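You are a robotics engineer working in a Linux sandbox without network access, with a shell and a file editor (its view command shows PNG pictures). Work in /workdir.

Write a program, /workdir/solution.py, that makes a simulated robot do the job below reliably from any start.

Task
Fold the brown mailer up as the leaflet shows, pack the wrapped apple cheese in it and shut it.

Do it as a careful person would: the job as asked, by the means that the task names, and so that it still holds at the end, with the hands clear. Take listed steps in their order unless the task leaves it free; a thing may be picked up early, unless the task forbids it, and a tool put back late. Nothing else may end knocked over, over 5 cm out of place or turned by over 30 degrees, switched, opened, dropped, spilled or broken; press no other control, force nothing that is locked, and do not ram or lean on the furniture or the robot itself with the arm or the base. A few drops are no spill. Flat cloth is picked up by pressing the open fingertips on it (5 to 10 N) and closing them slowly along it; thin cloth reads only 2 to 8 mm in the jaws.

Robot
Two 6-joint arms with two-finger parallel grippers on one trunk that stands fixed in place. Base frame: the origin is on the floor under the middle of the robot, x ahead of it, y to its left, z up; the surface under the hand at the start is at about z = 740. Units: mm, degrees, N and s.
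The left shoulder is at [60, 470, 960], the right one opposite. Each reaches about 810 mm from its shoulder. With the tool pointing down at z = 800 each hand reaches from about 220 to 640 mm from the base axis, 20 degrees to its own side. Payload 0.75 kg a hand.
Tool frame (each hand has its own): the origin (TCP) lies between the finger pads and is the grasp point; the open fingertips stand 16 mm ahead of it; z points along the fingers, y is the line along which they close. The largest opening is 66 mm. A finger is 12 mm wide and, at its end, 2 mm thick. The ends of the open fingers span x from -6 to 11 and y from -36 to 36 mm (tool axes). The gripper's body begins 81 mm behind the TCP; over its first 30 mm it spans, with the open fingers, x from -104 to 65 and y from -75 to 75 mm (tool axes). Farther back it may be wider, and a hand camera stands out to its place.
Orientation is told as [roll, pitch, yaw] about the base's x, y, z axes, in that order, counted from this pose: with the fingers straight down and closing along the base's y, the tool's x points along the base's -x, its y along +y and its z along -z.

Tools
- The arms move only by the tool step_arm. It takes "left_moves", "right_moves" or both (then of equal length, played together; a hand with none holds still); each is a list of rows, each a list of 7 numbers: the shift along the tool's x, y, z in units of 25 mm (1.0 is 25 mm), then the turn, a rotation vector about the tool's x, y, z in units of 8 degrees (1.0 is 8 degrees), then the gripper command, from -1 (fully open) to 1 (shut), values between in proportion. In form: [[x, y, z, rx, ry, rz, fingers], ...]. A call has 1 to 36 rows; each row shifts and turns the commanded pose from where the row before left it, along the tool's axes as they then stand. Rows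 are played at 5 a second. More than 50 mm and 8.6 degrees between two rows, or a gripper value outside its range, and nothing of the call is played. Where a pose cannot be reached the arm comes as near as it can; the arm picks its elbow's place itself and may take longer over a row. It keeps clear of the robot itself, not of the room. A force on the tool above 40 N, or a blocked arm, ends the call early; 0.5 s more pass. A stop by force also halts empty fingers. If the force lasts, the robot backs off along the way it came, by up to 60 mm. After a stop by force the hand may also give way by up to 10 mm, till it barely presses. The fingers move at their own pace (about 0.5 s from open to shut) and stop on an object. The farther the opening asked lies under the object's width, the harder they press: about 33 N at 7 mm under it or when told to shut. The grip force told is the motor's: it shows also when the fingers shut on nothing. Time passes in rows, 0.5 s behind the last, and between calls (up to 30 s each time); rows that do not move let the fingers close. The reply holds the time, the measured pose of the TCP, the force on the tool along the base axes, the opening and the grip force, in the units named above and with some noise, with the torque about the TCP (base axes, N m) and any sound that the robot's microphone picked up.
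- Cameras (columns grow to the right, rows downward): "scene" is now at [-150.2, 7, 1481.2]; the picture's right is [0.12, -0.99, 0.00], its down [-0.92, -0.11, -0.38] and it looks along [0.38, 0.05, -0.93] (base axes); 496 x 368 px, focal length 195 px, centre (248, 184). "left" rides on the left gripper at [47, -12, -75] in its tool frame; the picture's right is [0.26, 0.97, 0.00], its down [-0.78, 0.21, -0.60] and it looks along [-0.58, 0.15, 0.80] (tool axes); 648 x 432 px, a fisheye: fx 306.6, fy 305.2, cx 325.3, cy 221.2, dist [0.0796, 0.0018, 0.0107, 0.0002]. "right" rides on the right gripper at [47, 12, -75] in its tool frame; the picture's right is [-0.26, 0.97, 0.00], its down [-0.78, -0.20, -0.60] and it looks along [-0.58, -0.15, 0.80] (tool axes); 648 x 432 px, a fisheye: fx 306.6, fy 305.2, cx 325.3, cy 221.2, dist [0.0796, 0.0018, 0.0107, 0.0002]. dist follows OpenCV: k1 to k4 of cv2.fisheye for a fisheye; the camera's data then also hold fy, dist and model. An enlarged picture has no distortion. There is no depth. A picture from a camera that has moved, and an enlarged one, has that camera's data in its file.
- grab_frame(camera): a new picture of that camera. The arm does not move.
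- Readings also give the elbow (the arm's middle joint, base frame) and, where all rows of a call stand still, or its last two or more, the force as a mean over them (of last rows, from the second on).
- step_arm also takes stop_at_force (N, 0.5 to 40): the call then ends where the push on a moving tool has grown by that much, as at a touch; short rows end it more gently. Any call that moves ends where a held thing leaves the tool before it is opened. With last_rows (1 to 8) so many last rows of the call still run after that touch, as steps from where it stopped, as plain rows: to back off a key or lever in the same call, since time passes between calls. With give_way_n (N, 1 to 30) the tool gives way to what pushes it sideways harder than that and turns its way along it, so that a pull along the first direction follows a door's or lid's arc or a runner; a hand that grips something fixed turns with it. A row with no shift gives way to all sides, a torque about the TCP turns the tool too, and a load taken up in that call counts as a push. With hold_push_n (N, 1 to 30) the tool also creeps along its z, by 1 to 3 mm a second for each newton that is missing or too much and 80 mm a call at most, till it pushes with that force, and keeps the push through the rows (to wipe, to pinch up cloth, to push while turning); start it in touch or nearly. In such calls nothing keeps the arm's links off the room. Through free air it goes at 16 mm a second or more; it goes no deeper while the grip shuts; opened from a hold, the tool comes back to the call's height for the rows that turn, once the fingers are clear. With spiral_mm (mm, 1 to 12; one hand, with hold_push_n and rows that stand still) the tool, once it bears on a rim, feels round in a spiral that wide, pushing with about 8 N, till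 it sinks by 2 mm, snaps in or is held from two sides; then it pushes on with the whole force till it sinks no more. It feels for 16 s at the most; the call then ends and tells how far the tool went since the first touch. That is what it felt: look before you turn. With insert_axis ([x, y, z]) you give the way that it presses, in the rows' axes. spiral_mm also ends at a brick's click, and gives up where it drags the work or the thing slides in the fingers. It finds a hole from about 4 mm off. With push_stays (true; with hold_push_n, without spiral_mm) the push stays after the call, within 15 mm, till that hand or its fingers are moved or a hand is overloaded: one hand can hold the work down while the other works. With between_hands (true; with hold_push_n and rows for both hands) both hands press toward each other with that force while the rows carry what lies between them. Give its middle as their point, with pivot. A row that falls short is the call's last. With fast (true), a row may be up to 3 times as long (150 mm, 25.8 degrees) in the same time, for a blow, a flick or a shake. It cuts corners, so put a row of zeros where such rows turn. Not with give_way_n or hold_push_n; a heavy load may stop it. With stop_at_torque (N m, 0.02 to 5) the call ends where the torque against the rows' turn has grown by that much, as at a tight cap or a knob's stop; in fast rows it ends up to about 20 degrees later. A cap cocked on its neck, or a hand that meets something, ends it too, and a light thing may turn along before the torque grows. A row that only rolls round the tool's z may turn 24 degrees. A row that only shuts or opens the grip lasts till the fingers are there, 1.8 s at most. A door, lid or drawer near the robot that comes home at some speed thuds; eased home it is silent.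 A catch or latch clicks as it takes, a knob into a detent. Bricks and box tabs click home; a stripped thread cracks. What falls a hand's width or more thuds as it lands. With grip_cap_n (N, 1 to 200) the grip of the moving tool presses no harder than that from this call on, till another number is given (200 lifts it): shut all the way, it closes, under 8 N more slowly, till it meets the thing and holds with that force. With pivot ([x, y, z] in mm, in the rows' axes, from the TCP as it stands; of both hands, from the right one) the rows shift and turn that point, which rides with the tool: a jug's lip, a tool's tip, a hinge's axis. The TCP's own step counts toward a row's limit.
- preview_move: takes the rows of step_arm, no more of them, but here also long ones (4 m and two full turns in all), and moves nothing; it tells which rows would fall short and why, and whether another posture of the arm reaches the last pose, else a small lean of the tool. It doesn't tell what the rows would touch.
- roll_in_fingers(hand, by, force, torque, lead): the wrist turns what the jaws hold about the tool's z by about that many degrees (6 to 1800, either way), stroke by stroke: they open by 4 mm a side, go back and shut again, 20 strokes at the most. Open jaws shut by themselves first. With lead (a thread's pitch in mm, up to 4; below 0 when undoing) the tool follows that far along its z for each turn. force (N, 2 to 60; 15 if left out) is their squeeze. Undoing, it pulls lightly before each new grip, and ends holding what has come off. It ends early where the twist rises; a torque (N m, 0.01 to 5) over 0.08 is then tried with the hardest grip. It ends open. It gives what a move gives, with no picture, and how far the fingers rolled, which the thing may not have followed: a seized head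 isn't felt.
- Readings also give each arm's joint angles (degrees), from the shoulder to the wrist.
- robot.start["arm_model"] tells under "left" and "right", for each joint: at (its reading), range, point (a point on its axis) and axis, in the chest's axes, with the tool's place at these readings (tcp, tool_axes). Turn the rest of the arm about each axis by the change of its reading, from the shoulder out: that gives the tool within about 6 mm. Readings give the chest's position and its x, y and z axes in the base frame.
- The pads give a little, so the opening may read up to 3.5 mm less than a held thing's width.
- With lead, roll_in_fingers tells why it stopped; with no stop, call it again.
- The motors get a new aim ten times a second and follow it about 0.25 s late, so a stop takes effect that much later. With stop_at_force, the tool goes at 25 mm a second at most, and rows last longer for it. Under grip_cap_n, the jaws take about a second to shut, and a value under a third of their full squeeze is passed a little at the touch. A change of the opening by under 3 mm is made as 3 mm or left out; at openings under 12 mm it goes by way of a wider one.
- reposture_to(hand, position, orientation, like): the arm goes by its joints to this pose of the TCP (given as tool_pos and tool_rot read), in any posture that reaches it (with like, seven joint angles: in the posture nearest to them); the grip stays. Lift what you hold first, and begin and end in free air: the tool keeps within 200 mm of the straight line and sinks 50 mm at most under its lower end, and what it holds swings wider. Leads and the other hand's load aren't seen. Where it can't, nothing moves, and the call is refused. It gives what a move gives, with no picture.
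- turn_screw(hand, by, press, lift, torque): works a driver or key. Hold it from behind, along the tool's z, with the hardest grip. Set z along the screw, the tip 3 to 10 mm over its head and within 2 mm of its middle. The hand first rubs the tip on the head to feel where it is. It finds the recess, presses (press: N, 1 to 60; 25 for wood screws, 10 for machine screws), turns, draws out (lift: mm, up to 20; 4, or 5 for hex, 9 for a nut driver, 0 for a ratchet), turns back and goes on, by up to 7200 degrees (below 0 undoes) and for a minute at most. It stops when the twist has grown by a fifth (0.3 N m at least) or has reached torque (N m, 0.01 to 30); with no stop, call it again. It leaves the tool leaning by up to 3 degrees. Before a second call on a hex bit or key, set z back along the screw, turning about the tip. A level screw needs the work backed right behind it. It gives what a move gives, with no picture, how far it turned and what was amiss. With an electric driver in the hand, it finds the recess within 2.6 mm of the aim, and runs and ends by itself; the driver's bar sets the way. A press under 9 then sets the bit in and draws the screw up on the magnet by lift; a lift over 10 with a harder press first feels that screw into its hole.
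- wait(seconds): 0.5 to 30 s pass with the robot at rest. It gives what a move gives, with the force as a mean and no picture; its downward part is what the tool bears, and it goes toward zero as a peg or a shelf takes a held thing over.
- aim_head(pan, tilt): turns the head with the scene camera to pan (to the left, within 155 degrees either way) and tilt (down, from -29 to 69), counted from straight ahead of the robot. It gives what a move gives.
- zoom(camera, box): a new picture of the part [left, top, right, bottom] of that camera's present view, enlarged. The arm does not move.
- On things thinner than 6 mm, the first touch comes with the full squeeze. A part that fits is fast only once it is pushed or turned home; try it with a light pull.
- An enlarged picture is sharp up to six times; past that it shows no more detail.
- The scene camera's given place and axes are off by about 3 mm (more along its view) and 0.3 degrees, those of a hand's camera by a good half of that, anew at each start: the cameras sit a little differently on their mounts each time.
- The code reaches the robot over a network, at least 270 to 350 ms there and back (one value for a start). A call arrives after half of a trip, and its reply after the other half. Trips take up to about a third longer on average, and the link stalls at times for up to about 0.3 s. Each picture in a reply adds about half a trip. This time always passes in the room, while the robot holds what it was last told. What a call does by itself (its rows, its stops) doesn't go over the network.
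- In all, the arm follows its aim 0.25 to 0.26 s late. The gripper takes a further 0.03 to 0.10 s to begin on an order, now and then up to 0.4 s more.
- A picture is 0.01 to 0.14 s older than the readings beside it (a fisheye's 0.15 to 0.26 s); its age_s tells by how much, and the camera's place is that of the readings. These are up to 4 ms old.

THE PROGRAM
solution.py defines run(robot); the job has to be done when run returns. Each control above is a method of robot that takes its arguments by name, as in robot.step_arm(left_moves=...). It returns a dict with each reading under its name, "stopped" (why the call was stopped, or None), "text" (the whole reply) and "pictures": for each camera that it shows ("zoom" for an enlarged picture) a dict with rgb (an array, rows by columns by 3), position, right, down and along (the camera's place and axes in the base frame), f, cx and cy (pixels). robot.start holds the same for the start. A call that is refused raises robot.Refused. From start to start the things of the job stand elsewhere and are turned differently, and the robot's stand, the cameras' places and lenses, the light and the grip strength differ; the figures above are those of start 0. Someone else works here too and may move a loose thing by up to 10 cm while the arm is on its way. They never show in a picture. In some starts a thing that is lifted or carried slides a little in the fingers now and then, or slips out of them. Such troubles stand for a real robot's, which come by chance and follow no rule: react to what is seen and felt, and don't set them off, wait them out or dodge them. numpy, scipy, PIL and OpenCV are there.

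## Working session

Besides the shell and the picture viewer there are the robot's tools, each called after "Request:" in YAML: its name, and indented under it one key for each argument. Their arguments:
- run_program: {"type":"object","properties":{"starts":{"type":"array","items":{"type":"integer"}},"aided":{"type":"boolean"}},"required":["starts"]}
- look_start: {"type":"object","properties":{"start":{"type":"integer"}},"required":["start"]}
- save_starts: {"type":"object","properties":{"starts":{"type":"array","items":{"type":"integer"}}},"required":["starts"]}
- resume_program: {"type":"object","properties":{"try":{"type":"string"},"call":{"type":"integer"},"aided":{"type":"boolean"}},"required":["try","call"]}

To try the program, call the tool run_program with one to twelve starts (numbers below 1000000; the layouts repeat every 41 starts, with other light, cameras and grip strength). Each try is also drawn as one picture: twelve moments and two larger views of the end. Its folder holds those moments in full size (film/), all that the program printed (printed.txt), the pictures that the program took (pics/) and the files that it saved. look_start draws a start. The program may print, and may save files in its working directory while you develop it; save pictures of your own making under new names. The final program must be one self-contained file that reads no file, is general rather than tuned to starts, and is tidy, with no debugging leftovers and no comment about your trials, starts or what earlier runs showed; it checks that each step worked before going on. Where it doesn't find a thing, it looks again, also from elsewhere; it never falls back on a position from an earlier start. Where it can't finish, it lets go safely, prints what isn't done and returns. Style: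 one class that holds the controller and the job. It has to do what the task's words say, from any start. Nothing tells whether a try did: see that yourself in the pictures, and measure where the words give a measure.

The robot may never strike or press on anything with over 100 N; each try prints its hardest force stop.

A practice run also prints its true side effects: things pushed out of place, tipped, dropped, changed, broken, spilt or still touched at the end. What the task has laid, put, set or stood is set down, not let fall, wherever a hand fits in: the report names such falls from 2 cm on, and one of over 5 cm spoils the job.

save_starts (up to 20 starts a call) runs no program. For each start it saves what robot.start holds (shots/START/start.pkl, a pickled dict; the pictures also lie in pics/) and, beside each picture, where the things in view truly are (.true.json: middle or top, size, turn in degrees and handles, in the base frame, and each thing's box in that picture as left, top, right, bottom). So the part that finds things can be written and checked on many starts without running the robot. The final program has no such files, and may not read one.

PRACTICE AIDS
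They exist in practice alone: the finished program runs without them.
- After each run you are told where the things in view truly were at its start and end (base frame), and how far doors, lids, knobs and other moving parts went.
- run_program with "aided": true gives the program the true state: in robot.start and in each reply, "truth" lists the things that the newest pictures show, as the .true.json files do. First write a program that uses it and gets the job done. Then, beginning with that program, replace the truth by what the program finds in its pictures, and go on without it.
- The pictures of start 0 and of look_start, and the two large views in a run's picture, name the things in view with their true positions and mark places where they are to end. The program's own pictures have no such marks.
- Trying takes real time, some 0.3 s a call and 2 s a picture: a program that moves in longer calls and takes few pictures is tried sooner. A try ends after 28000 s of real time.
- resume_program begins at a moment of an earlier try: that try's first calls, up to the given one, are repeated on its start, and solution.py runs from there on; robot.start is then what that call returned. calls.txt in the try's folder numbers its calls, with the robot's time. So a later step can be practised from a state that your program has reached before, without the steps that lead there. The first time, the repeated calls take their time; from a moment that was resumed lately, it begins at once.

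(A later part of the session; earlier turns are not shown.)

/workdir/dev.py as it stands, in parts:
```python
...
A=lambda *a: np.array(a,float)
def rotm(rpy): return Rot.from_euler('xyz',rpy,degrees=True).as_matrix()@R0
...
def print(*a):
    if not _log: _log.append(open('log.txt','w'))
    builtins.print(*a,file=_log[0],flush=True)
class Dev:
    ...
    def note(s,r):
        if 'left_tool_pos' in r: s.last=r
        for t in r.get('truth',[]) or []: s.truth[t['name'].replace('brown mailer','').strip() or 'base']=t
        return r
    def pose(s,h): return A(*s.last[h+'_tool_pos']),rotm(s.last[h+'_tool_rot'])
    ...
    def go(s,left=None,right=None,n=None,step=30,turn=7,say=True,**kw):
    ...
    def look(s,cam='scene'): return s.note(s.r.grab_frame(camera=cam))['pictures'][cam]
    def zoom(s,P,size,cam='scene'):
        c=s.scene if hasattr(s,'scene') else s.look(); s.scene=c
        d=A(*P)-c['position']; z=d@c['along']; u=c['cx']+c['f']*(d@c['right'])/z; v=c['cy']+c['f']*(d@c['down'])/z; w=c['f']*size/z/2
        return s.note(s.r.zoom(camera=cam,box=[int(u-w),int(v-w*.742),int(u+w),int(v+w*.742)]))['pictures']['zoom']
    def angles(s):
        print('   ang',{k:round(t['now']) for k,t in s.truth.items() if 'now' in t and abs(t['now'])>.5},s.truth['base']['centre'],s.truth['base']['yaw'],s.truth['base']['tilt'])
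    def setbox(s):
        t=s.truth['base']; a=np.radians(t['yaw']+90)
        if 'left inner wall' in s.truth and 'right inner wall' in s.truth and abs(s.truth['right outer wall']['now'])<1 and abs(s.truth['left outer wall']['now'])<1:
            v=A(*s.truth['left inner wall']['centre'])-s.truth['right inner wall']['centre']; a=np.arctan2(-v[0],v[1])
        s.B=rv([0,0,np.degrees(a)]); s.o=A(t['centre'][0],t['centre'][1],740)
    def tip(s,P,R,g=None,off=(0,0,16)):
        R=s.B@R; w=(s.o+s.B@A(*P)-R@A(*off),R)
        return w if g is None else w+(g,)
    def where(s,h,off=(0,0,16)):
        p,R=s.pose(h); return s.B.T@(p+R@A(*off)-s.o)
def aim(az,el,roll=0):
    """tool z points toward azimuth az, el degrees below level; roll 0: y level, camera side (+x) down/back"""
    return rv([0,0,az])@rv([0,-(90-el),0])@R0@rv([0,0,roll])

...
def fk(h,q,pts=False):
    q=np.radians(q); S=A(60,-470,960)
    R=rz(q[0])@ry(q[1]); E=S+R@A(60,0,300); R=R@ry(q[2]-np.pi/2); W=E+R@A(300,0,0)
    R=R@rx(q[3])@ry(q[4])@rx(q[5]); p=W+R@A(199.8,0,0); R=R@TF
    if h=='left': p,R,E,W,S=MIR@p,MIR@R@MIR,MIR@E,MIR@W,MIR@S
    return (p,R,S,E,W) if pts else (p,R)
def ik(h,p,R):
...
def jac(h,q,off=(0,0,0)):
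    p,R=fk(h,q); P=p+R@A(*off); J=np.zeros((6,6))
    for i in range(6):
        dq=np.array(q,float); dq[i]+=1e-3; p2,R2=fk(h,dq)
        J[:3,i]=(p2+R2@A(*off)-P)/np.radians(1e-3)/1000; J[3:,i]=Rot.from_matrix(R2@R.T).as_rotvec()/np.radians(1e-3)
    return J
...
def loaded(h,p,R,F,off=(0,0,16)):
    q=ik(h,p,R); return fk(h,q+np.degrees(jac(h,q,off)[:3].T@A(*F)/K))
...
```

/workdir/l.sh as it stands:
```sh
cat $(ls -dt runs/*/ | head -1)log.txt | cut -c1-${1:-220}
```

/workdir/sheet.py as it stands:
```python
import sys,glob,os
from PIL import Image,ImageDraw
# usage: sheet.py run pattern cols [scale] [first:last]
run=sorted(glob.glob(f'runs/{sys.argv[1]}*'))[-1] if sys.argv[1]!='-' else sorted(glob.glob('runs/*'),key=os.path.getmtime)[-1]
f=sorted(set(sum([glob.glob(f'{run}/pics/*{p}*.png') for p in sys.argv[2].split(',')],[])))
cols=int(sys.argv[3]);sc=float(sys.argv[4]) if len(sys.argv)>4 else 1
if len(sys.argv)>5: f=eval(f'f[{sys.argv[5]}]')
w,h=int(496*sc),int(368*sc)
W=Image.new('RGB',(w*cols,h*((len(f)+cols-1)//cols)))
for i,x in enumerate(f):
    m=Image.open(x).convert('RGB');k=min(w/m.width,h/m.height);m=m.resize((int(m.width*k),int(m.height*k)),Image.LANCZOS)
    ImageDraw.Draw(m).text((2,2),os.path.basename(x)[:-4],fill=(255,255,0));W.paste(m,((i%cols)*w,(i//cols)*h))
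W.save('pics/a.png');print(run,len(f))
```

```bash
cd /workdir; sh l.sh 130 | tail -n +5; python3 sheet.py - zoom 4 .6 1:13
```

```text
push r (0, 0, -8) -> [ -5.9 -26.9  -1.2] [-0.4 -2.5  2.1]
push r (0, 0, -8) -> [ -5.6 -27.3  -1.7] [-2.7 -5.4 10.8]
push r (0, 0, -12) -> [ -5.4 -27.7  -1.8] [-1.4 -4.  14.9]
push r (0, 0, -20) -> [ -5.1 -27.8  -1.8] [-1.9 -2.6 22.7]
push r (0, 0, -20) -> [ -4.9 -27.9  -1.8] [-1.6 -5.  21.3]
push l (0, 0, -8) -> [  1.5 244.1  12.1] [1.  1.1 3.8]
push l (0, 0, -8) -> [  0.8 243.   11.8] [0.6 0.9 2.6]
push l (0, 0, -8) -> [  0.2 242.   11.2] [0.3 0.3 1.9]
   ang {} [320.0, 117.0, 741.0] -89.0 0
push l (0, -8, -4) -> [ -4.3 230.1  12.2] [-0.2  0.9 -0.7]
push l (0, -10, -4) -> [-10.  217.5  14.2] [-2.6  1.8  0.9]
push l (0, -12, -4) -> [-17.4 201.8  16.8] [-3.   2.3 -0.9]
push l (0, -12, -4) -> [-22.8 187.3  19.5] [-4.   2.5  0.1]
push l (0, -14, -4) -> [-30.  171.1  22.3] [-0.6  1.4  1.3]
   ang {} [320.0, 117.0, 741.0] -89.0 0
[ -7.2 154.4  30.2] [-0.8, 1.0, -3.2]
   ang {} [320.0, 117.0, 741.0] -89.0 0
[ -7.6 154.2  34.8] [-0.6, 1.3, -5.7]
   ang {} [320.0, 117.0, 741.0] -89.0 0
[ -6.4 156.8  45.3] [2.6, -1.0, -5.6]
   ang {} [320.0, 117.0, 741.0] -89.0 0
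[ -4.8 155.9  65.2] [0.1, 1.7, -6.2]
   ang {} [320.0, 117.0, 741.0] -89.0 0
[ -4.6 147.1  85. ] [0.8, 1.3, -6.3]
   ang {} [320.0, 117.0, 741.0] -89.0 0
[ -4.4 129.6 110.2] [0.8, 0.5, -4.9]
   ang {} [320.0, 117.0, 741.0] -89.0 0
[ -4.3 104.8 130.6] [-0.4, 1.4, -3.8]
   ang {} [320.0, 117.0, 741.0] -89.0 0
[ -0.3  74.2 145.7] [-5.4, 11.5, 0.7]
   ang {} [320.0, 117.0, 741.0] -89.0 0
   ! ['stopped in row 14 (left hand): the force on the tool passed its limit at 40 N (the readings are from after the stop) (hand 
[ 21.   62.4 145.5] [1.4, 0.5, 1.2]
   ang {} [330.0, 110.0, 741.0] -88.0 0
t59 l tip [ -0.  117.2 232.7] err -2 -2 -2 F 4 -4 1 w66
t60 l tip [  0.1 216.4 233.7] err -2 -3 -1 F 6 -3 0 w66
   ang {} [330.0, 110.0, 741.0] -88.0 0
   ang {} [330.0, 110.0, 741.0] -88.0 0
runs/013_start39 12
```

View /workdir/pics/a.png

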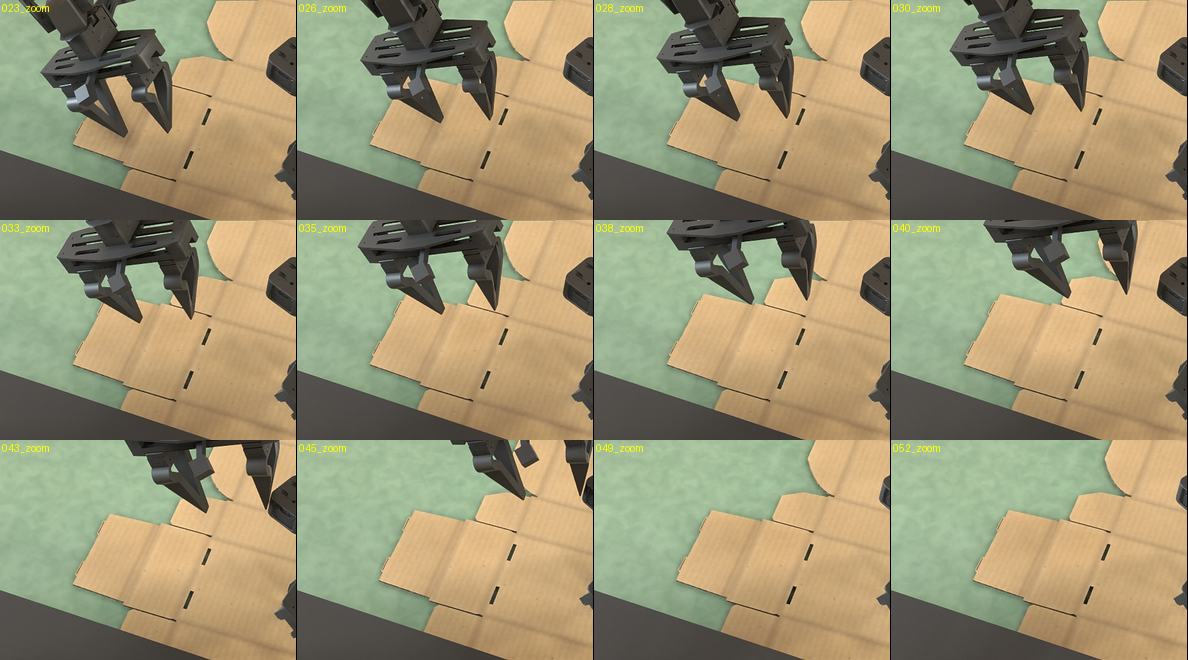

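```bash
cd /workdir; cat >> dev.py <<'E'
def tau(d,h):
    q=ik(h,*d.pose(h)); return -jac(h,q).T@np.r_[d.last[h+'_contact_force'],d.last[h+'_wrist_torque']]
def force(d,h,F,off=(0,0,16),gain=1,**kw):
    q=ik(h,*d.pose(h)); qc=ik(h,*d.cmd[h]); dq=gain*np.degrees((jac(h,q,off)[:3].T@(d.B@A(*F))-tau(d,h))/K); dq[5]=0
    d.go(**{h:fk(h,qc+dq)},say=False,**kw)
    print('force',h[0],F,'->',d.where(h,off),d.B.T@d.last[h+'_contact_force'])
def down(d,h,off=(0,0,16),f=9):
    for i in range(15):
        p,R=d.cmd[h]; q=ik(h,p,R); z=d.where(h,off)[2]
        d.go(**{h:(p-A(0,0,3),R)},say=False,n=1)
        if d.last[h+'_contact_force'][2]>f: break
    print('down',h[0],d.where(h,off),d.last[h+'_contact_force'])
def home(d):
    for h in('left','right'):
        p=d.pose(h)[0]; d.note(d.r.reposture_to(hand=h,position=list(p),orientation=[0,0,0])); d.cmd[h]=(p,rotm([0,0,0])); print(d.pose(h)[0]-p,d.last[h+'_tool_rot'],d.last[h+'_contact_force'],d.last['time_s'])
E
cat > solution.py <<'E'
import sys; sys.path.insert(0,'/workdir')
from dev import *
def run(robot):
    d=Dev(robot); home(d)
    d.note(robot.aim_head(pan=20,tilt=55)); d.look(); d.setbox()
    RR=aim(80,55); RL=aim(-90,65,-90); off=(2,-34*np.sign(RL[2,1]),16)
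    T=lambda y,z,g=-1: d.tip((0,y,z),RL,g,off)
    d.go(right=d.tip((0,-40,60),RR,1),left=T(250,60))
    d.go(right=d.tip((0,-40,10),RR),left=T(250,5))
    for f in(10,15,20): force(d,'right',(0,0,-f),step=3)
    down(d,'left',off)
    c=d.o+A(0,150,30)
    for f in(8,10,12,12): force(d,'left',(0,-f,-5),off,step=3)
    d.zoom(c,350); d.angles()
    p0=d.where('left',off)
    for a in(1,2,5,10,20,30,45,60,80):
        a=np.radians(a); r=131
        p,R=T(p0[1]-r+r*np.cos(a),p0[2]+r*np.sin(a))[:2]; f=12 if a<.1 else 7
        d.go(left=loaded('left',p,R,d.B@A(0,-f*np.cos(a),-f*np.sin(a)+2),off),step=3,say=False); d.zoom(c,350); print(d.where('left',off),d.last['left_contact_force']); d.angles()
    d.go(left=T(150,220));d.go(left=T(250,220)); d.zoom(c,350); d.angles()
    robot.wait(seconds=10); d.zoom(c,350); d.angles()
E
```

```text
(no output)
```

Request:
run_program:
  starts: [39]
  aided: true

```text
start 39: the program ran to its end; ended at 63 s after 40 calls; force stops 0; side effects: parcel box is still touched; picture: runs/014_start39/film.png
truly, at the start (base frame, mm): brown mailer middle [320.0, 117.0, 741.0], turned -89.0 degrees; wrapped apple cheese middle [266.0, -230.0, 756.0], turned -92.0 degrees; brown mailer inside top [324.0, 117.0, 743.0], turned -89.0 degrees; brown mailer left outer wall middle [316.0, 247.0, 741.0], turned to 0.0 degrees (shut 90.0, open 0.0); brown mailer right inner wall middle [325.0, -82.0, 741.0], turned to 0.0 degrees (shut 90.0, open 0.0); brown mailer back wall middle [413.0, 120.0, 741.0], turned to -0.0 degrees (shut 90.0, open 0.0); brown mailer right wall top middle [324.0, -47.0, 741.0], turned to 0.0 degrees (shut 90.0, open 0.0); brown mailer front wall middle [227.0, 115.0, 741.0], turned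 to 0.0 degrees (shut 90.0, open 0.0); brown mailer right front ear middle [231.0, -7.0, 741.0], turned to -0.0 degrees (shut 90.0, open 0.0); brown mailer right outer wall middle [323.0, -13.0, 741.0], turned to 0.0 degrees (shut 90.0, open 0.0); brown mailer left back ear middle [408.0, 242.0, 741.0], turned to 0.0 degrees (shut 90.0, open 0.0); brown mailer left wall top middle [315.0, 282.0, 741.0], turned to 0.0 degrees (shut 90.0, open 0.0); brown mailer left front ear middle [225.0, 237.0, 741.0], turned to -0.0 degrees (shut 90.0, open 0.0); brown mailer left inner wall middle [314.0, 316.0, 741.0], turned to 0.0 degrees (shut 90.0, open 0.0); brown mailer right back ear middle [414.0, -3.0, 741.0], turned to 0.0 degrees (shut 90.0, open 0.0); brown mailer lid middle [504.0, 122.0, 741.0], turned to 0.0 degrees (shut 90.0, open 0.0)
truly, at the end (base frame, mm): brown mailer middle [319.0, 117.0, 741.0], turned -88.0 degrees; wrapped apple cheese middle [266.0, -230.0, 756.0], turned -92.0 degrees; brown mailer inside top [323.0, 117.0, 743.0], turned -88.0 degrees; brown mailer right outer wall middle [323.0, -13.0, 742.0], turned to 0.0 degrees (shut 90.0, open 0.0); brown mailer front wall middle [227.0, 115.0, 742.0], turned to 0.0 degrees (shut 90.0, open 0.0); brown mailer back wall middle [413.0, 120.0, 741.0], turned to 0.0 degrees (shut 90.0, open 0.0); brown mailer right wall top middle [324.0, -48.0, 742.0], turned to -0.0 degrees (shut 90.0, open 0.0); brown mailer right back ear middle [414.0, -3.0, 742.0], turned to 0.0 degrees (shut 90.0, open 0.0); brown mailer right front ear middle [231.0, -8.0, 742.0], turned to 0.0 degrees (shut 90.0, open 0.0); brown mailer right inner wall middle [325.0, -82.0, 742.0], turned to -0.0 degrees (shut 90.0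, open 0.0); brown mailer left outer wall middle [316.0, 247.0, 742.0], turned to 0.0 degrees (shut 90.0, open 0.0); brown mailer lid middle [504.0, 122.0, 741.0], turned to -0.0 degrees (shut 90.0, open 0.0); brown mailer right lid wing middle [508.0, 12.0, 742.0], turned to 0.0 degrees (shut 90.0, open 0.0); brown mailer left back ear middle [408.0, 242.0, 742.0], turned to 0.0 degrees (shut 90.0, open 0.0); brown mailer left front ear middle [224.0, 237.0, 742.0], turned to 0.0 degrees (shut 90.0, open 0.0); brown mailer left wall top middle [315.0, 282.0, 742.0], turned to -0.1 degrees (shut 90.0, open 0.0)
truly, parts that move: brown mailer left outer wall turns from 90 (shut) to 0 (open) degrees: 0 at the start, 0 to 0 on the way, 0 at the end; brown mailer right inner wall turns from 90 (shut) to 0 (open) degrees: 0 at the start, 0 to 0 on the way, -0 at the end; brown mailer back wall turns from 90 (shut) to 0 (open) degrees: -0 at the start, -0 to -0 on the way, 0 at the end; brown mailer right wall top turns from 90 (shut) to 0 (open) degrees: 0 at the start, 0 to 0 on the way, -0 at the end; brown mailer front wall turns from 90 (shut) to 0 (open) degrees: 0 at the start, 0 to 0 on the way, 0 at the end; brown mailer right front ear turns from 90 (shut) to 0 (open) degrees: -0 at the start, -0 to -0 on the way, 0 at the end; brown mailer right outer wall turns from 90 (shut) to 0 (open) degrees: 0 at the start, 0 to 0 on the way, 0 at the end; brown mailer left back ear turns from 90 (shut) to 0 (open) degrees: 0 at the start, 0 to 0 on the way, 0 at the end
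```

```bash
cd /workdir; sh l.sh 130; python3 sheet.py - zoom 4 .6
```

```text
[-0.2  0.2 -7.3] [0.8, 0.8, -0.2] [2.7, -3.2, 2.1] 1.4
[ 0.3  0.7 -7.6] [-1.0, 0.5, 0.3] [2.7, 4.5, 3.4] 2.5
t8 l tip [  0.1 218.8  72.5] err -2 -1 -2 F 0 -1 4 w66
t8 r tip [ -5.9 -46.3  47.6] err -6 -6 -12 F -5 -7 3 w0
t9 l tip [ -0.8 219.   19.1] err -3 -0 -0 F 2 -1 3 w66
t9 r tip [ -6.2 -46.3  -0.7] err -6 -6 -10 F -5 -8 5 w0
force r (0, 0, -10) -> [ -5.8 -45.7  -0.8] [ 1.3 -0.6 12.6]
force r (0, 0, -15) -> [ -5.6 -45.8  -0.6] [-0.6  0.1 15.6]
force r (0, 0, -20) -> [ -5.5 -46.   -0.6] [ 3.6  3.7 19.4]
down l [ -3.6 250.4  -0.4] [-2.5, 2.1, 11.2]
force l (0, -8, -5) -> [ -3.6 250.   -0.2] [-2.3  8.9 13.5]
force l (0, -10, -5) -> [ -7.8 239.4   0.3] [-0.3  1.8  0.9]
force l (0, -12, -5) -> [-10.5 235.2   1.1] [0.9 7.3 3. ]
force l (0, -12, -5) -> [-10.5 234.8   0.9] [ 0.4 12.9  1.1]
   ang {} [320.0, 118.0, 741.0] -88.0 0
[ -7.  234.8   1. ] [-4.1, 14.1, 1.5]
   ang {} [319.0, 117.0, 741.0] -88.0 0
[ -6.6 234.7   1.2] [-3.1, 12.0, -1.6]
   ang {} [319.0, 117.0, 741.0] -88.0 0
[-11.  222.7   8.2] [-0.2, 0.8, -6.0]
   ang {} [319.0, 117.0, 741.0] -88.0 0
[ -9.7 224.6  19.2] [2.3, -1.8, -5.0]
   ang {} [319.0, 117.0, 741.0] -88.0 0
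[ -9.8 222.8  39.5] [-0.2, 1.5, -5.0]
   ang {} [319.0, 117.0, 741.0] -88.0 0
[ -9.7 213.3  58.6] [-0.7, 0.8, -5.3]
   ang {} [319.0, 117.0, 741.0] -88.0 0
[ -8.6 195.1  84.3] [0.9, 1.4, -5.3]
   ang {} [319.0, 117.0, 741.0] -88.0 0
[ -8.  170.7 102.4] [-0.1, 1.2, -5.3]
   ang {} [319.0, 117.0, 741.0] -88.0 0
[ -5.7 131.5 119.7] [-3.4, 4.3, 0.6]
   ang {} [319.0, 117.0, 741.0] -88.0 0
t50 l tip [ -2.8 120.9 221.6] err -4 1 -13 F 0 0 -4 w66
t51 l tip [  1.6 219.1 228.3] err -0 -0 -6 F 6 -2 1 w66
   ang {} [319.0, 117.0, 741.0] -88.0 0
   ang {} [319.0, 117.0, 741.0] -88.0 0
runs/014_start39 12
```

View /workdir/pics/a.png

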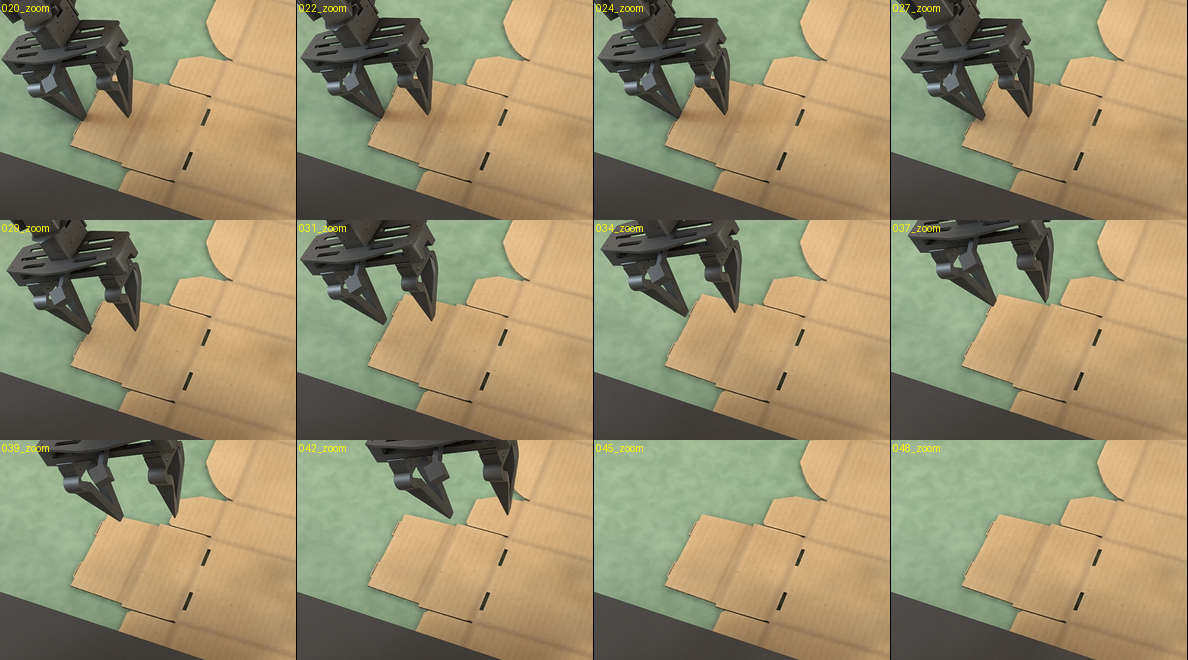

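```bash
cd /workdir; cat >> dev.py <<'E'
def resume(robot,run):
    import glob
    d=Dev(robot); rec=pickle.load(open(glob.glob(f'/workdir/runs/{run}*/rec.pkl')[0],'rb'))
    d.rec=[x for x in rec if x[0]['time_s']<=robot.start['time_s']+.05]; d.cmd=dict(d.rec[-1][1])
    for x in d.rec:
        for t in x[0].get('truth',[]): d.truth[t['name'].replace('brown mailer','').strip() or 'base']=t
    for h in d.g: d.g[h]=1 if d.last[h+'_width']<5 else -1 if d.last[h+'_width']>63 else d.g[h]
    d.setbox(); return d
E
sed -n 10,18p runs/014*/calls.txt; cat > solution.py <<'E'
import sys; sys.path.insert(0,'/workdir')
from dev import *
def run(robot):
    d=resume(robot,'014')
    RL=aim(-90,65,-90); off=(2,-34*np.sign(RL[2,1]),16); print(off)
    d.look('left')
    for b in([400,130,508,202],[160,90,268,162]): robot.zoom(camera='left',box=b)
    d.zoom(d.o+A(0,229,0),80)
E
```

```text
10 16.1 s step_arm
11 17.1 s step_arm
12 18.6 s step_arm
13 19.9 s step_arm
14 21.6 s step_arm
15 23.1 s step_arm
16 23.3 s grab_frame
17 23.8 s zoom
18 25.5 s step_arm
```

Request:
resume_program:
  try: "014_start39"
  call: 15

```text
start 39: the program ran to its end; ended at 25 s after 5 calls; force stops 0; side effects: parcel box is still touched; parcel box left inner is still touched; picture: runs/015_start39/film.png
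truly, at the start (base frame, mm): brown mailer middle [320.0, 117.0, 741.0], turned -89.0 degrees; wrapped apple cheese middle [266.0, -230.0, 756.0], turned -92.0 degrees; brown mailer inside top [324.0, 117.0, 743.0], turned -89.0 degrees; brown mailer left outer wall middle [316.0, 247.0, 741.0], turned to 0.0 degrees (shut 90.0, open 0.0); brown mailer right inner wall middle [325.0, -82.0, 741.0], turned to 0.0 degrees (shut 90.0, open 0.0); brown mailer back wall middle [413.0, 120.0, 741.0], turned to -0.0 degrees (shut 90.0, open 0.0); brown mailer right wall top middle [324.0, -47.0, 741.0], turned to 0.0 degrees (shut 90.0, open 0.0); brown mailer front wall middle [227.0, 115.0, 741.0], turned to 0.0 degrees (shut 90.0, open 0.0); brown mailer right front ear middle [231.0, -7.0, 741.0], turned to -0.0 degrees (shut 90.0, open 0.0); brown mailer right outer wall middle [323.0, -13.0, 741.0], turned to 0.0 degrees (shut 90.0, open 0.0); brown mailer left back ear middle [408.0, 242.0, 741.0], turned to 0.0 degrees (shut 90.0, open 0.0); brown mailer left wall top middle [315.0, 282.0, 741.0], turned to 0.0 degrees (shut 90.0, open 0.0); brown mailer left front ear middle [225.0, 237.0, 741.0], turned to -0.0 degrees (shut 90.0, open 0.0); brown mailer left inner wall middle [314.0, 316.0, 741.0], turned to 0.0 degrees (shut 90.0, open 0.0); brown mailer right back ear middle [414.0, -3.0, 741.0], turned to 0.0 degrees (shut 90.0, open 0.0); brown mailer lid middle [504.0, 122.0, 741.0], turned to 0.0 degrees (shut 90.0, open 0.0)
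truly, at the end (base frame, mm): brown mailer middle [319.0, 117.0, 741.0], turned -88.0 degrees; wrapped apple cheese middle [266.0, -230.0, 756.0], turned -92.0 degrees; brown mailer inside top [323.0, 118.0, 743.0], turned -88.0 degrees; brown mailer left inner wall middle [314.0, 317.0, 741.0], turned to 0.0 degrees (shut 90.0, open 0.0); brown mailer left wall top middle [315.0, 282.0, 742.0], turned to -0.0 degrees (shut 90.0, open 0.0); brown mailer right outer wall middle [323.0, -12.0, 741.0], turned to 0.0 degrees (shut 90.0, open 0.0); brown mailer left outer wall middle [316.0, 247.0, 742.0], turned to 0.0 degrees (shut 90.0, open 0.0); brown mailer front wall middle [227.0, 115.0, 742.0], turned to 0.0 degrees (shut 90.0, open 0.0); brown mailer back wall middle [413.0, 120.0, 741.0], turned to 0.0 degrees (shut 90.0, open 0.0); brown mailer right wall top middle [324.0, -47.0, 742.0], turned to -0.0 degrees (shut 90.0, open 0.0); brown mailer right back ear middle [414.0, -2.0, 742.0], turned to 0.0 degrees (shut 90.0, open 0.0); brown mailer right front ear middle [231.0, -7.0, 742.0], turned to 0.0 degrees (shut 90.0, open 0.0); brown mailer left front ear middle [224.0, 237.0, 742.0], turned to 0.0 degrees (shut 90.0, open 0.0); brown mailer left back ear middle [408.0, 242.0, 742.0], turned to 0.0 degrees (shut 90.0, open 0.0); brown mailer right inner wall middle [325.0, -82.0, 742.0], turned to -0.0 degrees (shut 90.0, open 0.0); brown mailer lid middle [504.0, 123.0, 742.0], turned to -0.0 degrees (shut 90.0, open 0.0)
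truly, parts that move: brown mailer left outer wall turns from 90 (shut) to 0 (open) degrees: 0 at the start, 0 to 0 on the way, 0 at the end; brown mailer right inner wall turns from 90 (shut) to 0 (open) degrees: 0 at the start, 0 to 0 on the way, -0 at the end; brown mailer back wall turns from 90 (shut) to 0 (open) degrees: -0 at the start, -0 to -0 on the way, 0 at the end; brown mailer right wall top turns from 90 (shut) to 0 (open) degrees: 0 at the start, 0 to 0 on the way, -0 at the end; brown mailer front wall turns from 90 (shut) to 0 (open) degrees: 0 at the start, 0 to 0 on the way, 0 at the end; brown mailer right front ear turns from 90 (shut) to 0 (open) degrees: -0 at the start, -0 to -0 on the way, 0 at the end; brown mailer right outer wall turns from 90 (shut) to 0 (open) degrees: 0 at the start, 0 to 0 on the way, 0 at the end; brown mailer left back ear turns from 90 (shut) to 0 (open) degrees: 0 at the start, 0 to 0 on the way, 0 at the end
```

```bash
cd /workdir; sh l.sh 130; python3 sheet.py - zoom,left 2 1.2 -4:
```

```text
(2, np.float64(34.0), 16)
runs/015_start39 4
```

View /workdir/pics/a.png

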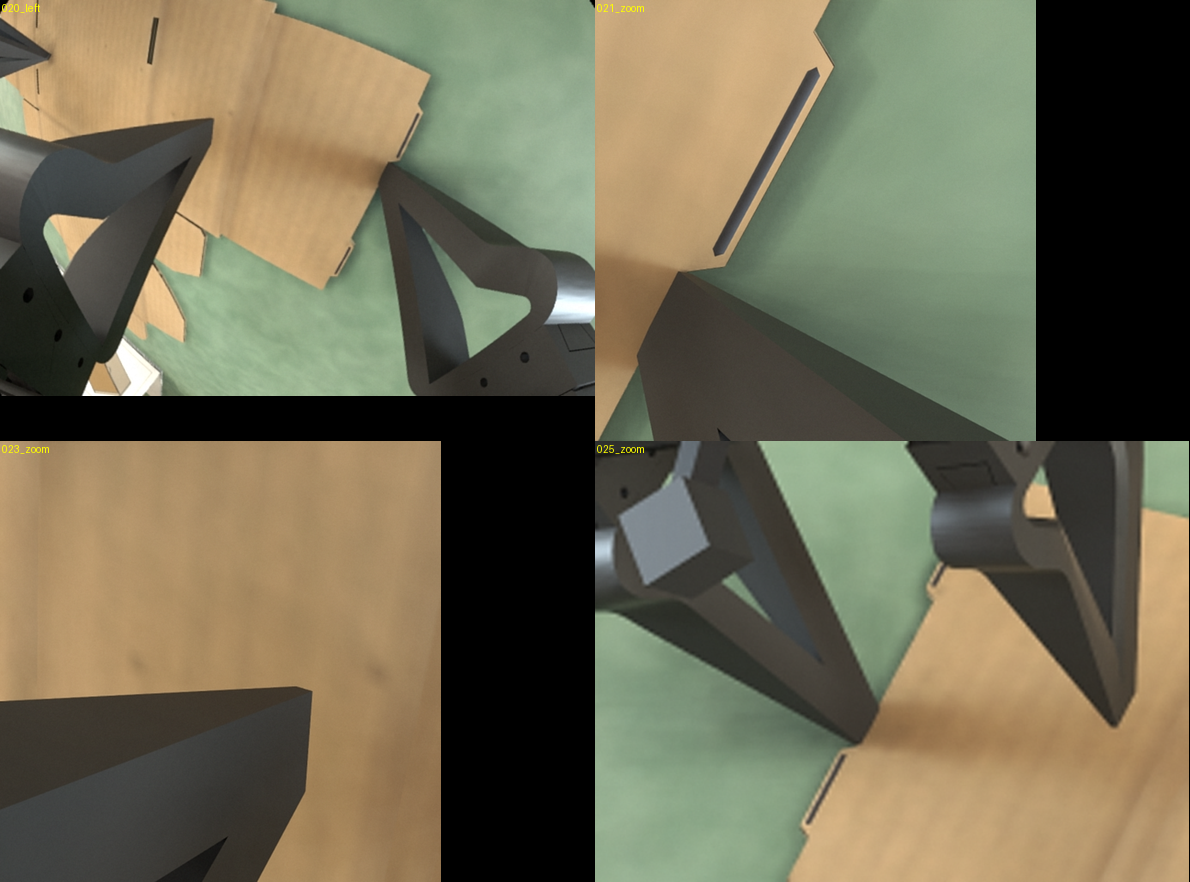

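```bash
cd /workdir; cat > solution.py <<'E'
import sys; sys.path.insert(0,'/workdir')
from dev import *
def run(robot):
    d=resume(robot,'014')
    for el,H,N in((82,14,8),(35,18,8),(55,18,10)):
        print('==',el,H,N)
        RL=aim(-90,el,-90); off=(2,34,16)
        T=lambda y,z,g=-1: d.tip((8,y,z),RL,g,off)
        d.go(left=(d.cmd['left'][0]+A(0,0,30),None),say=False)
        d.setbox(); d.go(left=T(242,30),say=False); d.go(left=T(242,4),say=False)
        down(d,'left',off)
        for f in(H*.8,H,H): force(d,'left',(0,-f,-N),off,step=3)
        for n in(2,-2,-5,-7,-9): 
            force(d,'left',(0,-H*.8,-n),off,step=1.5,gain=.8); d.angles()
            if d.where('left',off)[2]>8: break
        d.zoom(d.o+A(0,190,0),200)
        if d.truth['left outer wall']['now']>2: break
E
```

```text
(no output)
```

Request:
resume_program:
  try: "014_start39"
  call: 15
  aided: true

```text
start 39: the program ran to its end; ended at 81 s after 44 calls; force stops 0; side effects: parcel box is still touched; parcel box left inner is still touched; picture: runs/016_start39/film.png
truly, at the start (base frame, mm): brown mailer middle [320.0, 117.0, 741.0], turned -89.0 degrees; wrapped apple cheese middle [266.0, -230.0, 756.0], turned -92.0 degrees; brown mailer inside top [324.0, 117.0, 743.0], turned -89.0 degrees; brown mailer left outer wall middle [316.0, 247.0, 741.0], turned to 0.0 degrees (shut 90.0, open 0.0); brown mailer right inner wall middle [325.0, -82.0, 741.0], turned to 0.0 degrees (shut 90.0, open 0.0); brown mailer back wall middle [413.0, 120.0, 741.0], turned to -0.0 degrees (shut 90.0, open 0.0); brown mailer right wall top middle [324.0, -47.0, 741.0], turned to 0.0 degrees (shut 90.0, open 0.0); brown mailer front wall middle [227.0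, 115.0, 741.0], turned to 0.0 degrees (shut 90.0, open 0.0); brown mailer right front ear middle [231.0, -7.0, 741.0], turned to -0.0 degrees (shut 90.0, open 0.0); brown mailer right outer wall middle [323.0, -13.0, 741.0], turned to 0.0 degrees (shut 90.0, open 0.0); brown mailer left back ear middle [408.0, 242.0, 741.0], turned to 0.0 degrees (shut 90.0, open 0.0); brown mailer left wall top middle [315.0, 282.0, 741.0], turned to 0.0 degrees (shut 90.0, open 0.0); brown mailer left front ear middle [225.0, 237.0, 741.0], turned to -0.0 degrees (shut 90.0, open 0.0); brown mailer left inner wall middle [314.0, 316.0, 741.0], turned to 0.0 degrees (shut 90.0, open 0.0); brown mailer right back ear middle [414.0, -3.0, 741.0], turned to 0.0 degrees (shut 90.0, open 0.0); brown mailer lid middle [504.0, 122.0, 741.0], turned to 0.0 degrees (shut 90.0, open 0.0)
truly, at the end (base frame, mm): brown mailer middle [320.0, 114.0, 741.0], turned -88.0 degrees; wrapped apple cheese middle [266.0, -230.0, 756.0], turned -92.0 degrees; brown mailer inside top [324.0, 114.0, 743.0], turned -88.0 degrees; brown mailer left inner wall middle [314.0, 313.0, 742.0], turned to 0.2 degrees (shut 90.0, open 0.0); brown mailer left wall top middle [315.0, 279.0, 742.0], turned to 0.1 degrees (shut 90.0, open 0.0); brown mailer right outer wall middle [324.0, -16.0, 742.0], turned to 0.0 degrees (shut 90.0, open 0.0); brown mailer left outer wall middle [316.0, 244.0, 742.0], turned to 0.1 degrees (shut 90.0, open 0.0); brown mailer front wall middle [227.0, 111.0, 742.0], turned to 0.0 degrees (shut 90.0, open 0.0); brown mailer back wall middle [413.0, 117.0, 741.0], turned to 0.0 degrees (shut 90.0, open 0.0); brown mailer right wall top middle [325.0, -51.0, 742.0], turned to -0.0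 degrees (shut 90.0, open 0.0); brown mailer right back ear middle [415.0, -6.0, 742.0], turned to 0.0 degrees (shut 90.0, open 0.0); brown mailer right front ear middle [232.0, -11.0, 742.0], turned to 0.0 degrees (shut 90.0, open 0.0); brown mailer left back ear middle [408.0, 239.0, 742.0], turned to 0.0 degrees (shut 90.0, open 0.0); brown mailer left front ear middle [224.0, 233.0, 742.0], turned to 0.0 degrees (shut 90.0, open 0.0); brown mailer right inner wall middle [326.0, -85.0, 742.0], turned to -0.0 degrees (shut 90.0, open 0.0); brown mailer lid middle [504.0, 119.0, 741.0], turned to -0.0 degrees (shut 90.0, open 0.0)
truly, parts that move: brown mailer left outer wall turns from 90 (shut) to 0 (open) degrees: 0 at the start, 0 to 5.2 on the way, 0.1 at the end; brown mailer right inner wall turns from 90 (shut) to 0 (open) degrees: 0 at the start, 0 to 0 on the way, -0 at the end; brown mailer back wall turns from 90 (shut) to 0 (open) degrees: -0 at the start, -0 to -0 on the way, 0 at the end; brown mailer right wall top turns from 90 (shut) to 0 (open) degrees: 0 at the start, 0 to 0 on the way, -0 at the end; brown mailer front wall turns from 90 (shut) to 0 (open) degrees: 0 at the start, 0 to 0 on the way, 0 at the end; brown mailer right front ear turns from 90 (shut) to 0 (open) degrees: -0 at the start, -0 to -0 on the way, 0 at the end; brown mailer right outer wall turns from 90 (shut) to 0 (open) degrees: 0 at the start, 0 to 0.1 on the way, 0 at the end; brown mailer left back ear turns from 90 (shut) to 0 (open) degrees: 0 at the start, 0 to 0 on the way, 0 at the end
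```

```bash
cd /workdir; sh l.sh 130; python3 sheet.py - zoom 3 .8 -3:
```

```text
== 82 14 8
down l [  6.1 245.7  -0. ] [-1.8, 2.7, 16.4]
force l (0, -11.200000000000001, -8) -> [  6.2 245.4   0.2] [ 0.4 13.3 11.7]
force l (0, -14, -8) -> [  6.2 245.4   0.3] [-0.2 13.   9.2]
force l (0, -14, -8) -> [  1.9 231.    0.7] [-2.3  1.6  0.3]
force l (0, -11.200000000000001, -2) -> [  2.2 227.5   0.8] [-1.4  7.3  3.1]
   ang {} [319.0, 116.0, 741.0] -88.0 0
force l (0, -11.200000000000001, 2) -> [  2.3 227.1   0.7] [ 3.5 11.5  1. ]
   ang {} [319.0, 116.0, 741.0] -88.0 0
force l (0, -11.200000000000001, 5) -> [  2.1 227.    1.1] [ 1.4 10.9 -0.4]
   ang {} [319.0, 116.0, 741.0] -88.0 0
force l (0, -11.200000000000001, 7) -> [  2.4 226.9   1.2] [-0.1 12.4 -3.1]
   ang {} [319.0, 116.0, 741.0] -88.0 0
force l (0, -11.200000000000001, 9) -> [  2.6 227.    1.4] [-0.9 11.3 -5.3]
   ang {} [319.0, 116.0, 741.0] -88.0 0
== 35 18 8
down l [  1.3 242.2  -5.3] [-5.4, 2.2, 12.8]
force l (0, -14.4, -8) -> [ -2.4 234.9  -4.9] [ 3.7 12.2  5.2]
force l (0, -18, -8) -> [ -2.4 234.7  -4.8] [-0.9 14.8  5.5]
force l (0, -18, -8) -> [ -2.4 234.3  -4.9] [-1.1 19.3  8.5]
force l (0, -14.4, -2) -> [ -2.5 234.3  -4.9] [ 0.9 14.5  5.2]
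   ang {} [320.0, 115.0, 741.0] -88.0 0
force l (0, -14.4, 2) -> [ -2.5 234.3  -4.7] [-0.2 15.5 -2. ]
   ang {} [320.0, 115.0, 741.0] -88.0 0
force l (0, -14.4, 5) -> [ -2.6 234.3  -4.6] [ 2.3 14.3 -6. ]
   ang {} [320.0, 115.0, 741.0] -88.0 0
force l (0, -14.4, 7) -> [ -2.7 234.   -4.3] [-2.7 14.4 -3.5]
   ang {} [320.0, 115.0, 741.0] -88.0 0
force l (0, -14.4, 9) -> [ -2.7 233.9  -4.1] [ 1.6 16.2 -5.1]
   ang {} [320.0, 115.0, 741.0] -88.0 0
== 55 18 10
down l [  3.1 244.2  -2.2] [-5.5, 5.8, 17.1]
force l (0, -14.4, -10) -> [  0.5 238.   -2. ] [-0.   7.3  5.9]
force l (0, -18, -10) -> [ -3.  234.7  -2. ] [-1.  19.   9.9]
force l (0, -18, -10) -> [ -3.3 234.6  -2. ] [ 1.7 18.9 11.3]
force l (0, -14.4, -2) -> [ -2.7 234.6  -1.9] [ 2.7 16.   4.7]
   ang {} [320.0, 114.0, 741.0] -88.0 0
force l (0, -14.4, 2) -> [ -3.5 234.8  -1.6] [-2.2 13.7 -3.4]
   ang {} [320.0, 114.0, 741.0] -88.0 0
force l (0, -14.4, 5) -> [ -2.6 234.6  -1.6] [ 2.6 15.3 -2.4]
   ang {} [320.0, 114.0, 741.0] -88.0 0
force l (0, -14.4, 7) -> [ -2.5 234.4  -1.4] [ 0.6 14.6 -4.9]
   ang {} [320.0, 114.0, 741.0] -88.0 0
force l (0, -14.4, 9) -> [ -0.9 234.8  -0.9] [-1.9 14.9 -2.5]
   ang {} [320.0, 114.0, 741.0] -88.0 0
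runs/016_start39 3
```

View /workdir/pics/a.png

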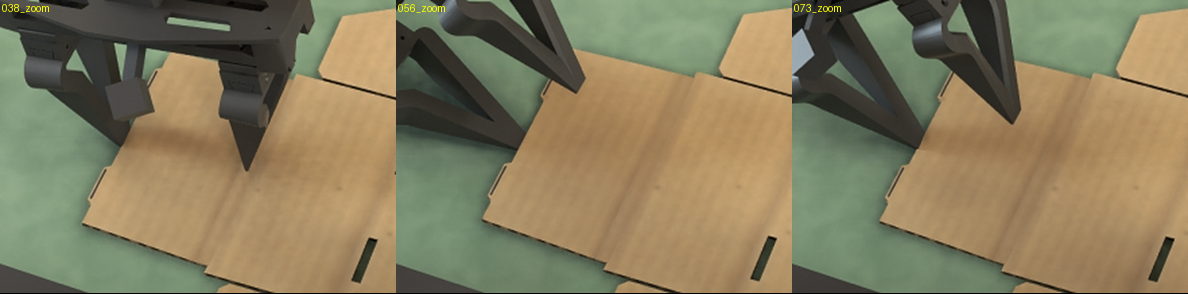

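```bash
cd /workdir; cat > solution.py <<'E'
import sys; sys.path.insert(0,'/workdir')
from dev import *
def run(robot):
    d=resume(robot,'014')
    for el,H,N in((40,14,8),):
        RL=aim(-90,el,-90); off=(2,34,16)
        T=lambda y,z,g=-1: d.tip((8,y,z),RL,g,off)
        d.go(left=(d.cmd['left'][0]+A(0,15,30),None),say=False)
        d.setbox(); d.go(left=T(242,30),say=False); d.go(left=T(242,4),say=False)
        down(d,'left',off)
        for f in(H,H): force(d,'left',(0,-f,-N),off,step=3)
        p0,R0_=d.cmd['left']
        for a in(1,2,3,5,8,12,20,30,45,60):
            a=np.radians(a); r=131
            d.go(left=(p0+d.B@A(0,-r+r*np.cos(a),r*np.sin(a)),R0_),step=2,say=False); print(d.where('left',off),d.last['left_contact_force']); d.zoom(d.o+A(0,170,40),250); d.angles()
        d.go(left=(d.cmd['left'][0]+A(0,100,30),None),say=False); d.zoom(d.o+A(0,170,40),250); d.angles()
        robot.wait(seconds=5); d.zoom(d.o+A(0,170,40),250); d.angles()
E
```

```text
(no output)
```

Request:
resume_program:
  try: "014_start39"
  call: 15
  aided: true

```text
start 39: the program ran to its end; ended at 70 s after 33 calls; force stops 0; side effects: parcel box is still touched; picture: runs/017_start39/film.png
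truly, at the start (base frame, mm): brown mailer middle [320.0, 117.0, 741.0], turned -89.0 degrees; wrapped apple cheese middle [266.0, -230.0, 756.0], turned -92.0 degrees; brown mailer inside top [324.0, 117.0, 743.0], turned -89.0 degrees; brown mailer left outer wall middle [316.0, 247.0, 741.0], turned to 0.0 degrees (shut 90.0, open 0.0); brown mailer right inner wall middle [325.0, -82.0, 741.0], turned to 0.0 degrees (shut 90.0, open 0.0); brown mailer back wall middle [413.0, 120.0, 741.0], turned to -0.0 degrees (shut 90.0, open 0.0); brown mailer right wall top middle [324.0, -47.0, 741.0], turned to 0.0 degrees (shut 90.0, open 0.0); brown mailer front wall middle [227.0, 115.0, 741.0], turned to 0.0 degrees (shut 90.0, open 0.0); brown mailer right front ear middle [231.0, -7.0, 741.0], turned to -0.0 degrees (shut 90.0, open 0.0); brown mailer right outer wall middle [323.0, -13.0, 741.0], turned to 0.0 degrees (shut 90.0, open 0.0); brown mailer left back ear middle [408.0, 242.0, 741.0], turned to 0.0 degrees (shut 90.0, open 0.0); brown mailer left wall top middle [315.0, 282.0, 741.0], turned to 0.0 degrees (shut 90.0, open 0.0); brown mailer left front ear middle [225.0, 237.0, 741.0], turned to -0.0 degrees (shut 90.0, open 0.0); brown mailer left inner wall middle [314.0, 316.0, 741.0], turned to 0.0 degrees (shut 90.0, open 0.0); brown mailer right back ear middle [414.0, -3.0, 741.0], turned to 0.0 degrees (shut 90.0, open 0.0); brown mailer lid middle [504.0, 122.0, 741.0], turned to 0.0 degrees (shut 90.0, open 0.0)
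truly, at the end (base frame, mm): brown mailer middle [319.0, 117.0, 741.0], turned -88.0 degrees; wrapped apple cheese middle [266.0, -230.0, 756.0], turned -92.0 degrees; brown mailer inside top [323.0, 117.0, 743.0], turned -88.0 degrees; brown mailer right outer wall middle [323.0, -13.0, 742.0], turned to 0.0 degrees (shut 90.0, open 0.0); brown mailer front wall middle [226.0, 114.0, 742.0], turned to 0.0 degrees (shut 90.0, open 0.0); brown mailer back wall middle [412.0, 120.0, 741.0], turned to 0.0 degrees (shut 90.0, open 0.0); brown mailer right wall top middle [324.0, -48.0, 742.0], turned to -0.0 degrees (shut 90.0, open 0.0); brown mailer right back ear middle [415.0, -2.0, 742.0], turned to 0.0 degrees (shut 90.0, open 0.0); brown mailer right front ear middle [231.0, -8.0, 742.0], turned to 0.0 degrees (shut 90.0, open 0.0); brown mailer left inner wall middle [313.0, 306.0, 786.0], turned to 0.7 degrees (shut 90.0, open 0.0); brown mailer right inner wall middle [325.0, -82.0, 742.0], turned to -0.0 degrees (shut 90.0, open 0.0); brown mailer left wall top middle [314.0, 275.0, 770.0], turned to 0.5 degrees (shut 90.0, open 0.0); brown mailer left outer wall middle [315.0, 244.0, 755.0], turned to 25.7 degrees (shut 90.0, open 0.0); brown mailer lid middle [503.0, 123.0, 741.0], turned to -0.0 degrees (shut 90.0, open 0.0); brown mailer right lid wing middle [508.0, 13.0, 742.0], turned to 0.0 degrees (shut 90.0, open 0.0); brown mailer left back ear middle [406.0, 242.0, 742.0], turned to 0.0 degrees (shut 90.0, open 0.0)
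truly, parts that move: brown mailer left outer wall turns from 90 (shut) to 0 (open) degrees: 0 at the start, 0 to 59.3 on the way, 25.7 at the end; brown mailer right inner wall turns from 90 (shut) to 0 (open) degrees: 0 at the start, 0 to 0 on the way, -0 at the end; brown mailer back wall turns from 90 (shut) to 0 (open) degrees: -0 at the start, -0 to -0 on the way, 0 at the end; brown mailer right wall top turns from 90 (shut) to 0 (open) degrees: 0 at the start, 0 to 0 on the way, -0 at the end; brown mailer front wall turns from 90 (shut) to 0 (open) degrees: 0 at the start, 0 to 0 on the way, 0 at the end; brown mailer right front ear turns from 90 (shut) to 0 (open) degrees: -0 at the start, -0 to -0 on the way, 0 at the end; brown mailer right outer wall turns from 90 (shut) to 0 (open) degrees: 0 at the start, 0 to 0 on the way, 0 at the end; brown mailer left back ear turns from 90 (shut) to 0 (open) degrees: 0 at the start, 0 to 0 on the way, 0 at the end
```

```bash
cd /workdir; sh l.sh 130; python3 sheet.py - zoom 4 .6 -12:
```

```text
down l [  1.9 241.8  -4.4] [-3.5, 2.4, 11.5]
force l (0, -14, -8) -> [ -4.3 230.   -3.9] [0.  3.7 3.2]
force l (0, -14, -8) -> [-10.7 218.5  -3.1] [-1.8  2.8  2.4]
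[-11.8 217.   -3.2] [2.4, 3.0, -4.1]
   ang {'left inner wall': 2, 'left wall top': 2, 'left outer wall': 5} [319.0, 117.0, 741.0] -88.0 0
[-12.6 216.7  -1.7] [4.2, 1.7, -8.5]
   ang {'left inner wall': 2, 'left wall top': 2, 'left outer wall': 5} [319.0, 117.0, 741.0] -88.0 0
[-12.7 216.5   0.4] [2.3, 0.9, -6.8]
   ang {'left inner wall': 2, 'left wall top': 3, 'left outer wall': 6} [319.0, 117.0, 741.0] -88.0 0
[-12.6 215.8   4.2] [3.0, 0.9, -7.0]
   ang {'left inner wall': 3, 'left wall top': 3, 'left outer wall': 7} [319.0, 117.0, 741.0] -88.0 0
[-13.  214.9  11.8] [3.7, 1.1, -7.3]
   ang {'left inner wall': 4, 'left wall top': 4, 'left outer wall': 9} [319.0, 117.0, 741.0] -88.0 0
[-13.  213.8  20. ] [3.7, 1.8, -7.2]
   ang {'left inner wall': 5, 'left wall top': 6, 'left outer wall': 11} [319.0, 117.0, 741.0] -88.0 0
[-13.5 208.5  38.2] [4.4, 0.5, -6.9]
   ang {'left inner wall': 6, 'left wall top': 7, 'left outer wall': 18} [319.0, 117.0, 741.0] -88.0 0
[-13.4 199.2  58.6] [4.0, 0.2, -6.5]
   ang {'left inner wall': 6, 'left wall top': 7, 'left outer wall': 28} [319.0, 117.0, 741.0] -88.0 0
[-17.  179.1  84. ] [0.5, 1.2, -6.8]
   ang {'left inner wall': 6, 'left wall top': 7, 'left outer wall': 44} [319.0, 117.0, 741.0] -88.0 0
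[-17.5 152.9 102.8] [0.2, 2.3, -5.7]
   ang {'left inner wall': 6, 'left wall top': 7, 'left outer wall': 59} [319.0, 117.0, 741.0] -88.0 0
   ang {'left inner wall': 1, 'left outer wall': 26} [319.0, 117.0, 741.0] -88.0 0
   ang {'left inner wall': 1, 'left outer wall': 26} [319.0, 117.0, 741.0] -88.0 0
runs/017_start39 12
```

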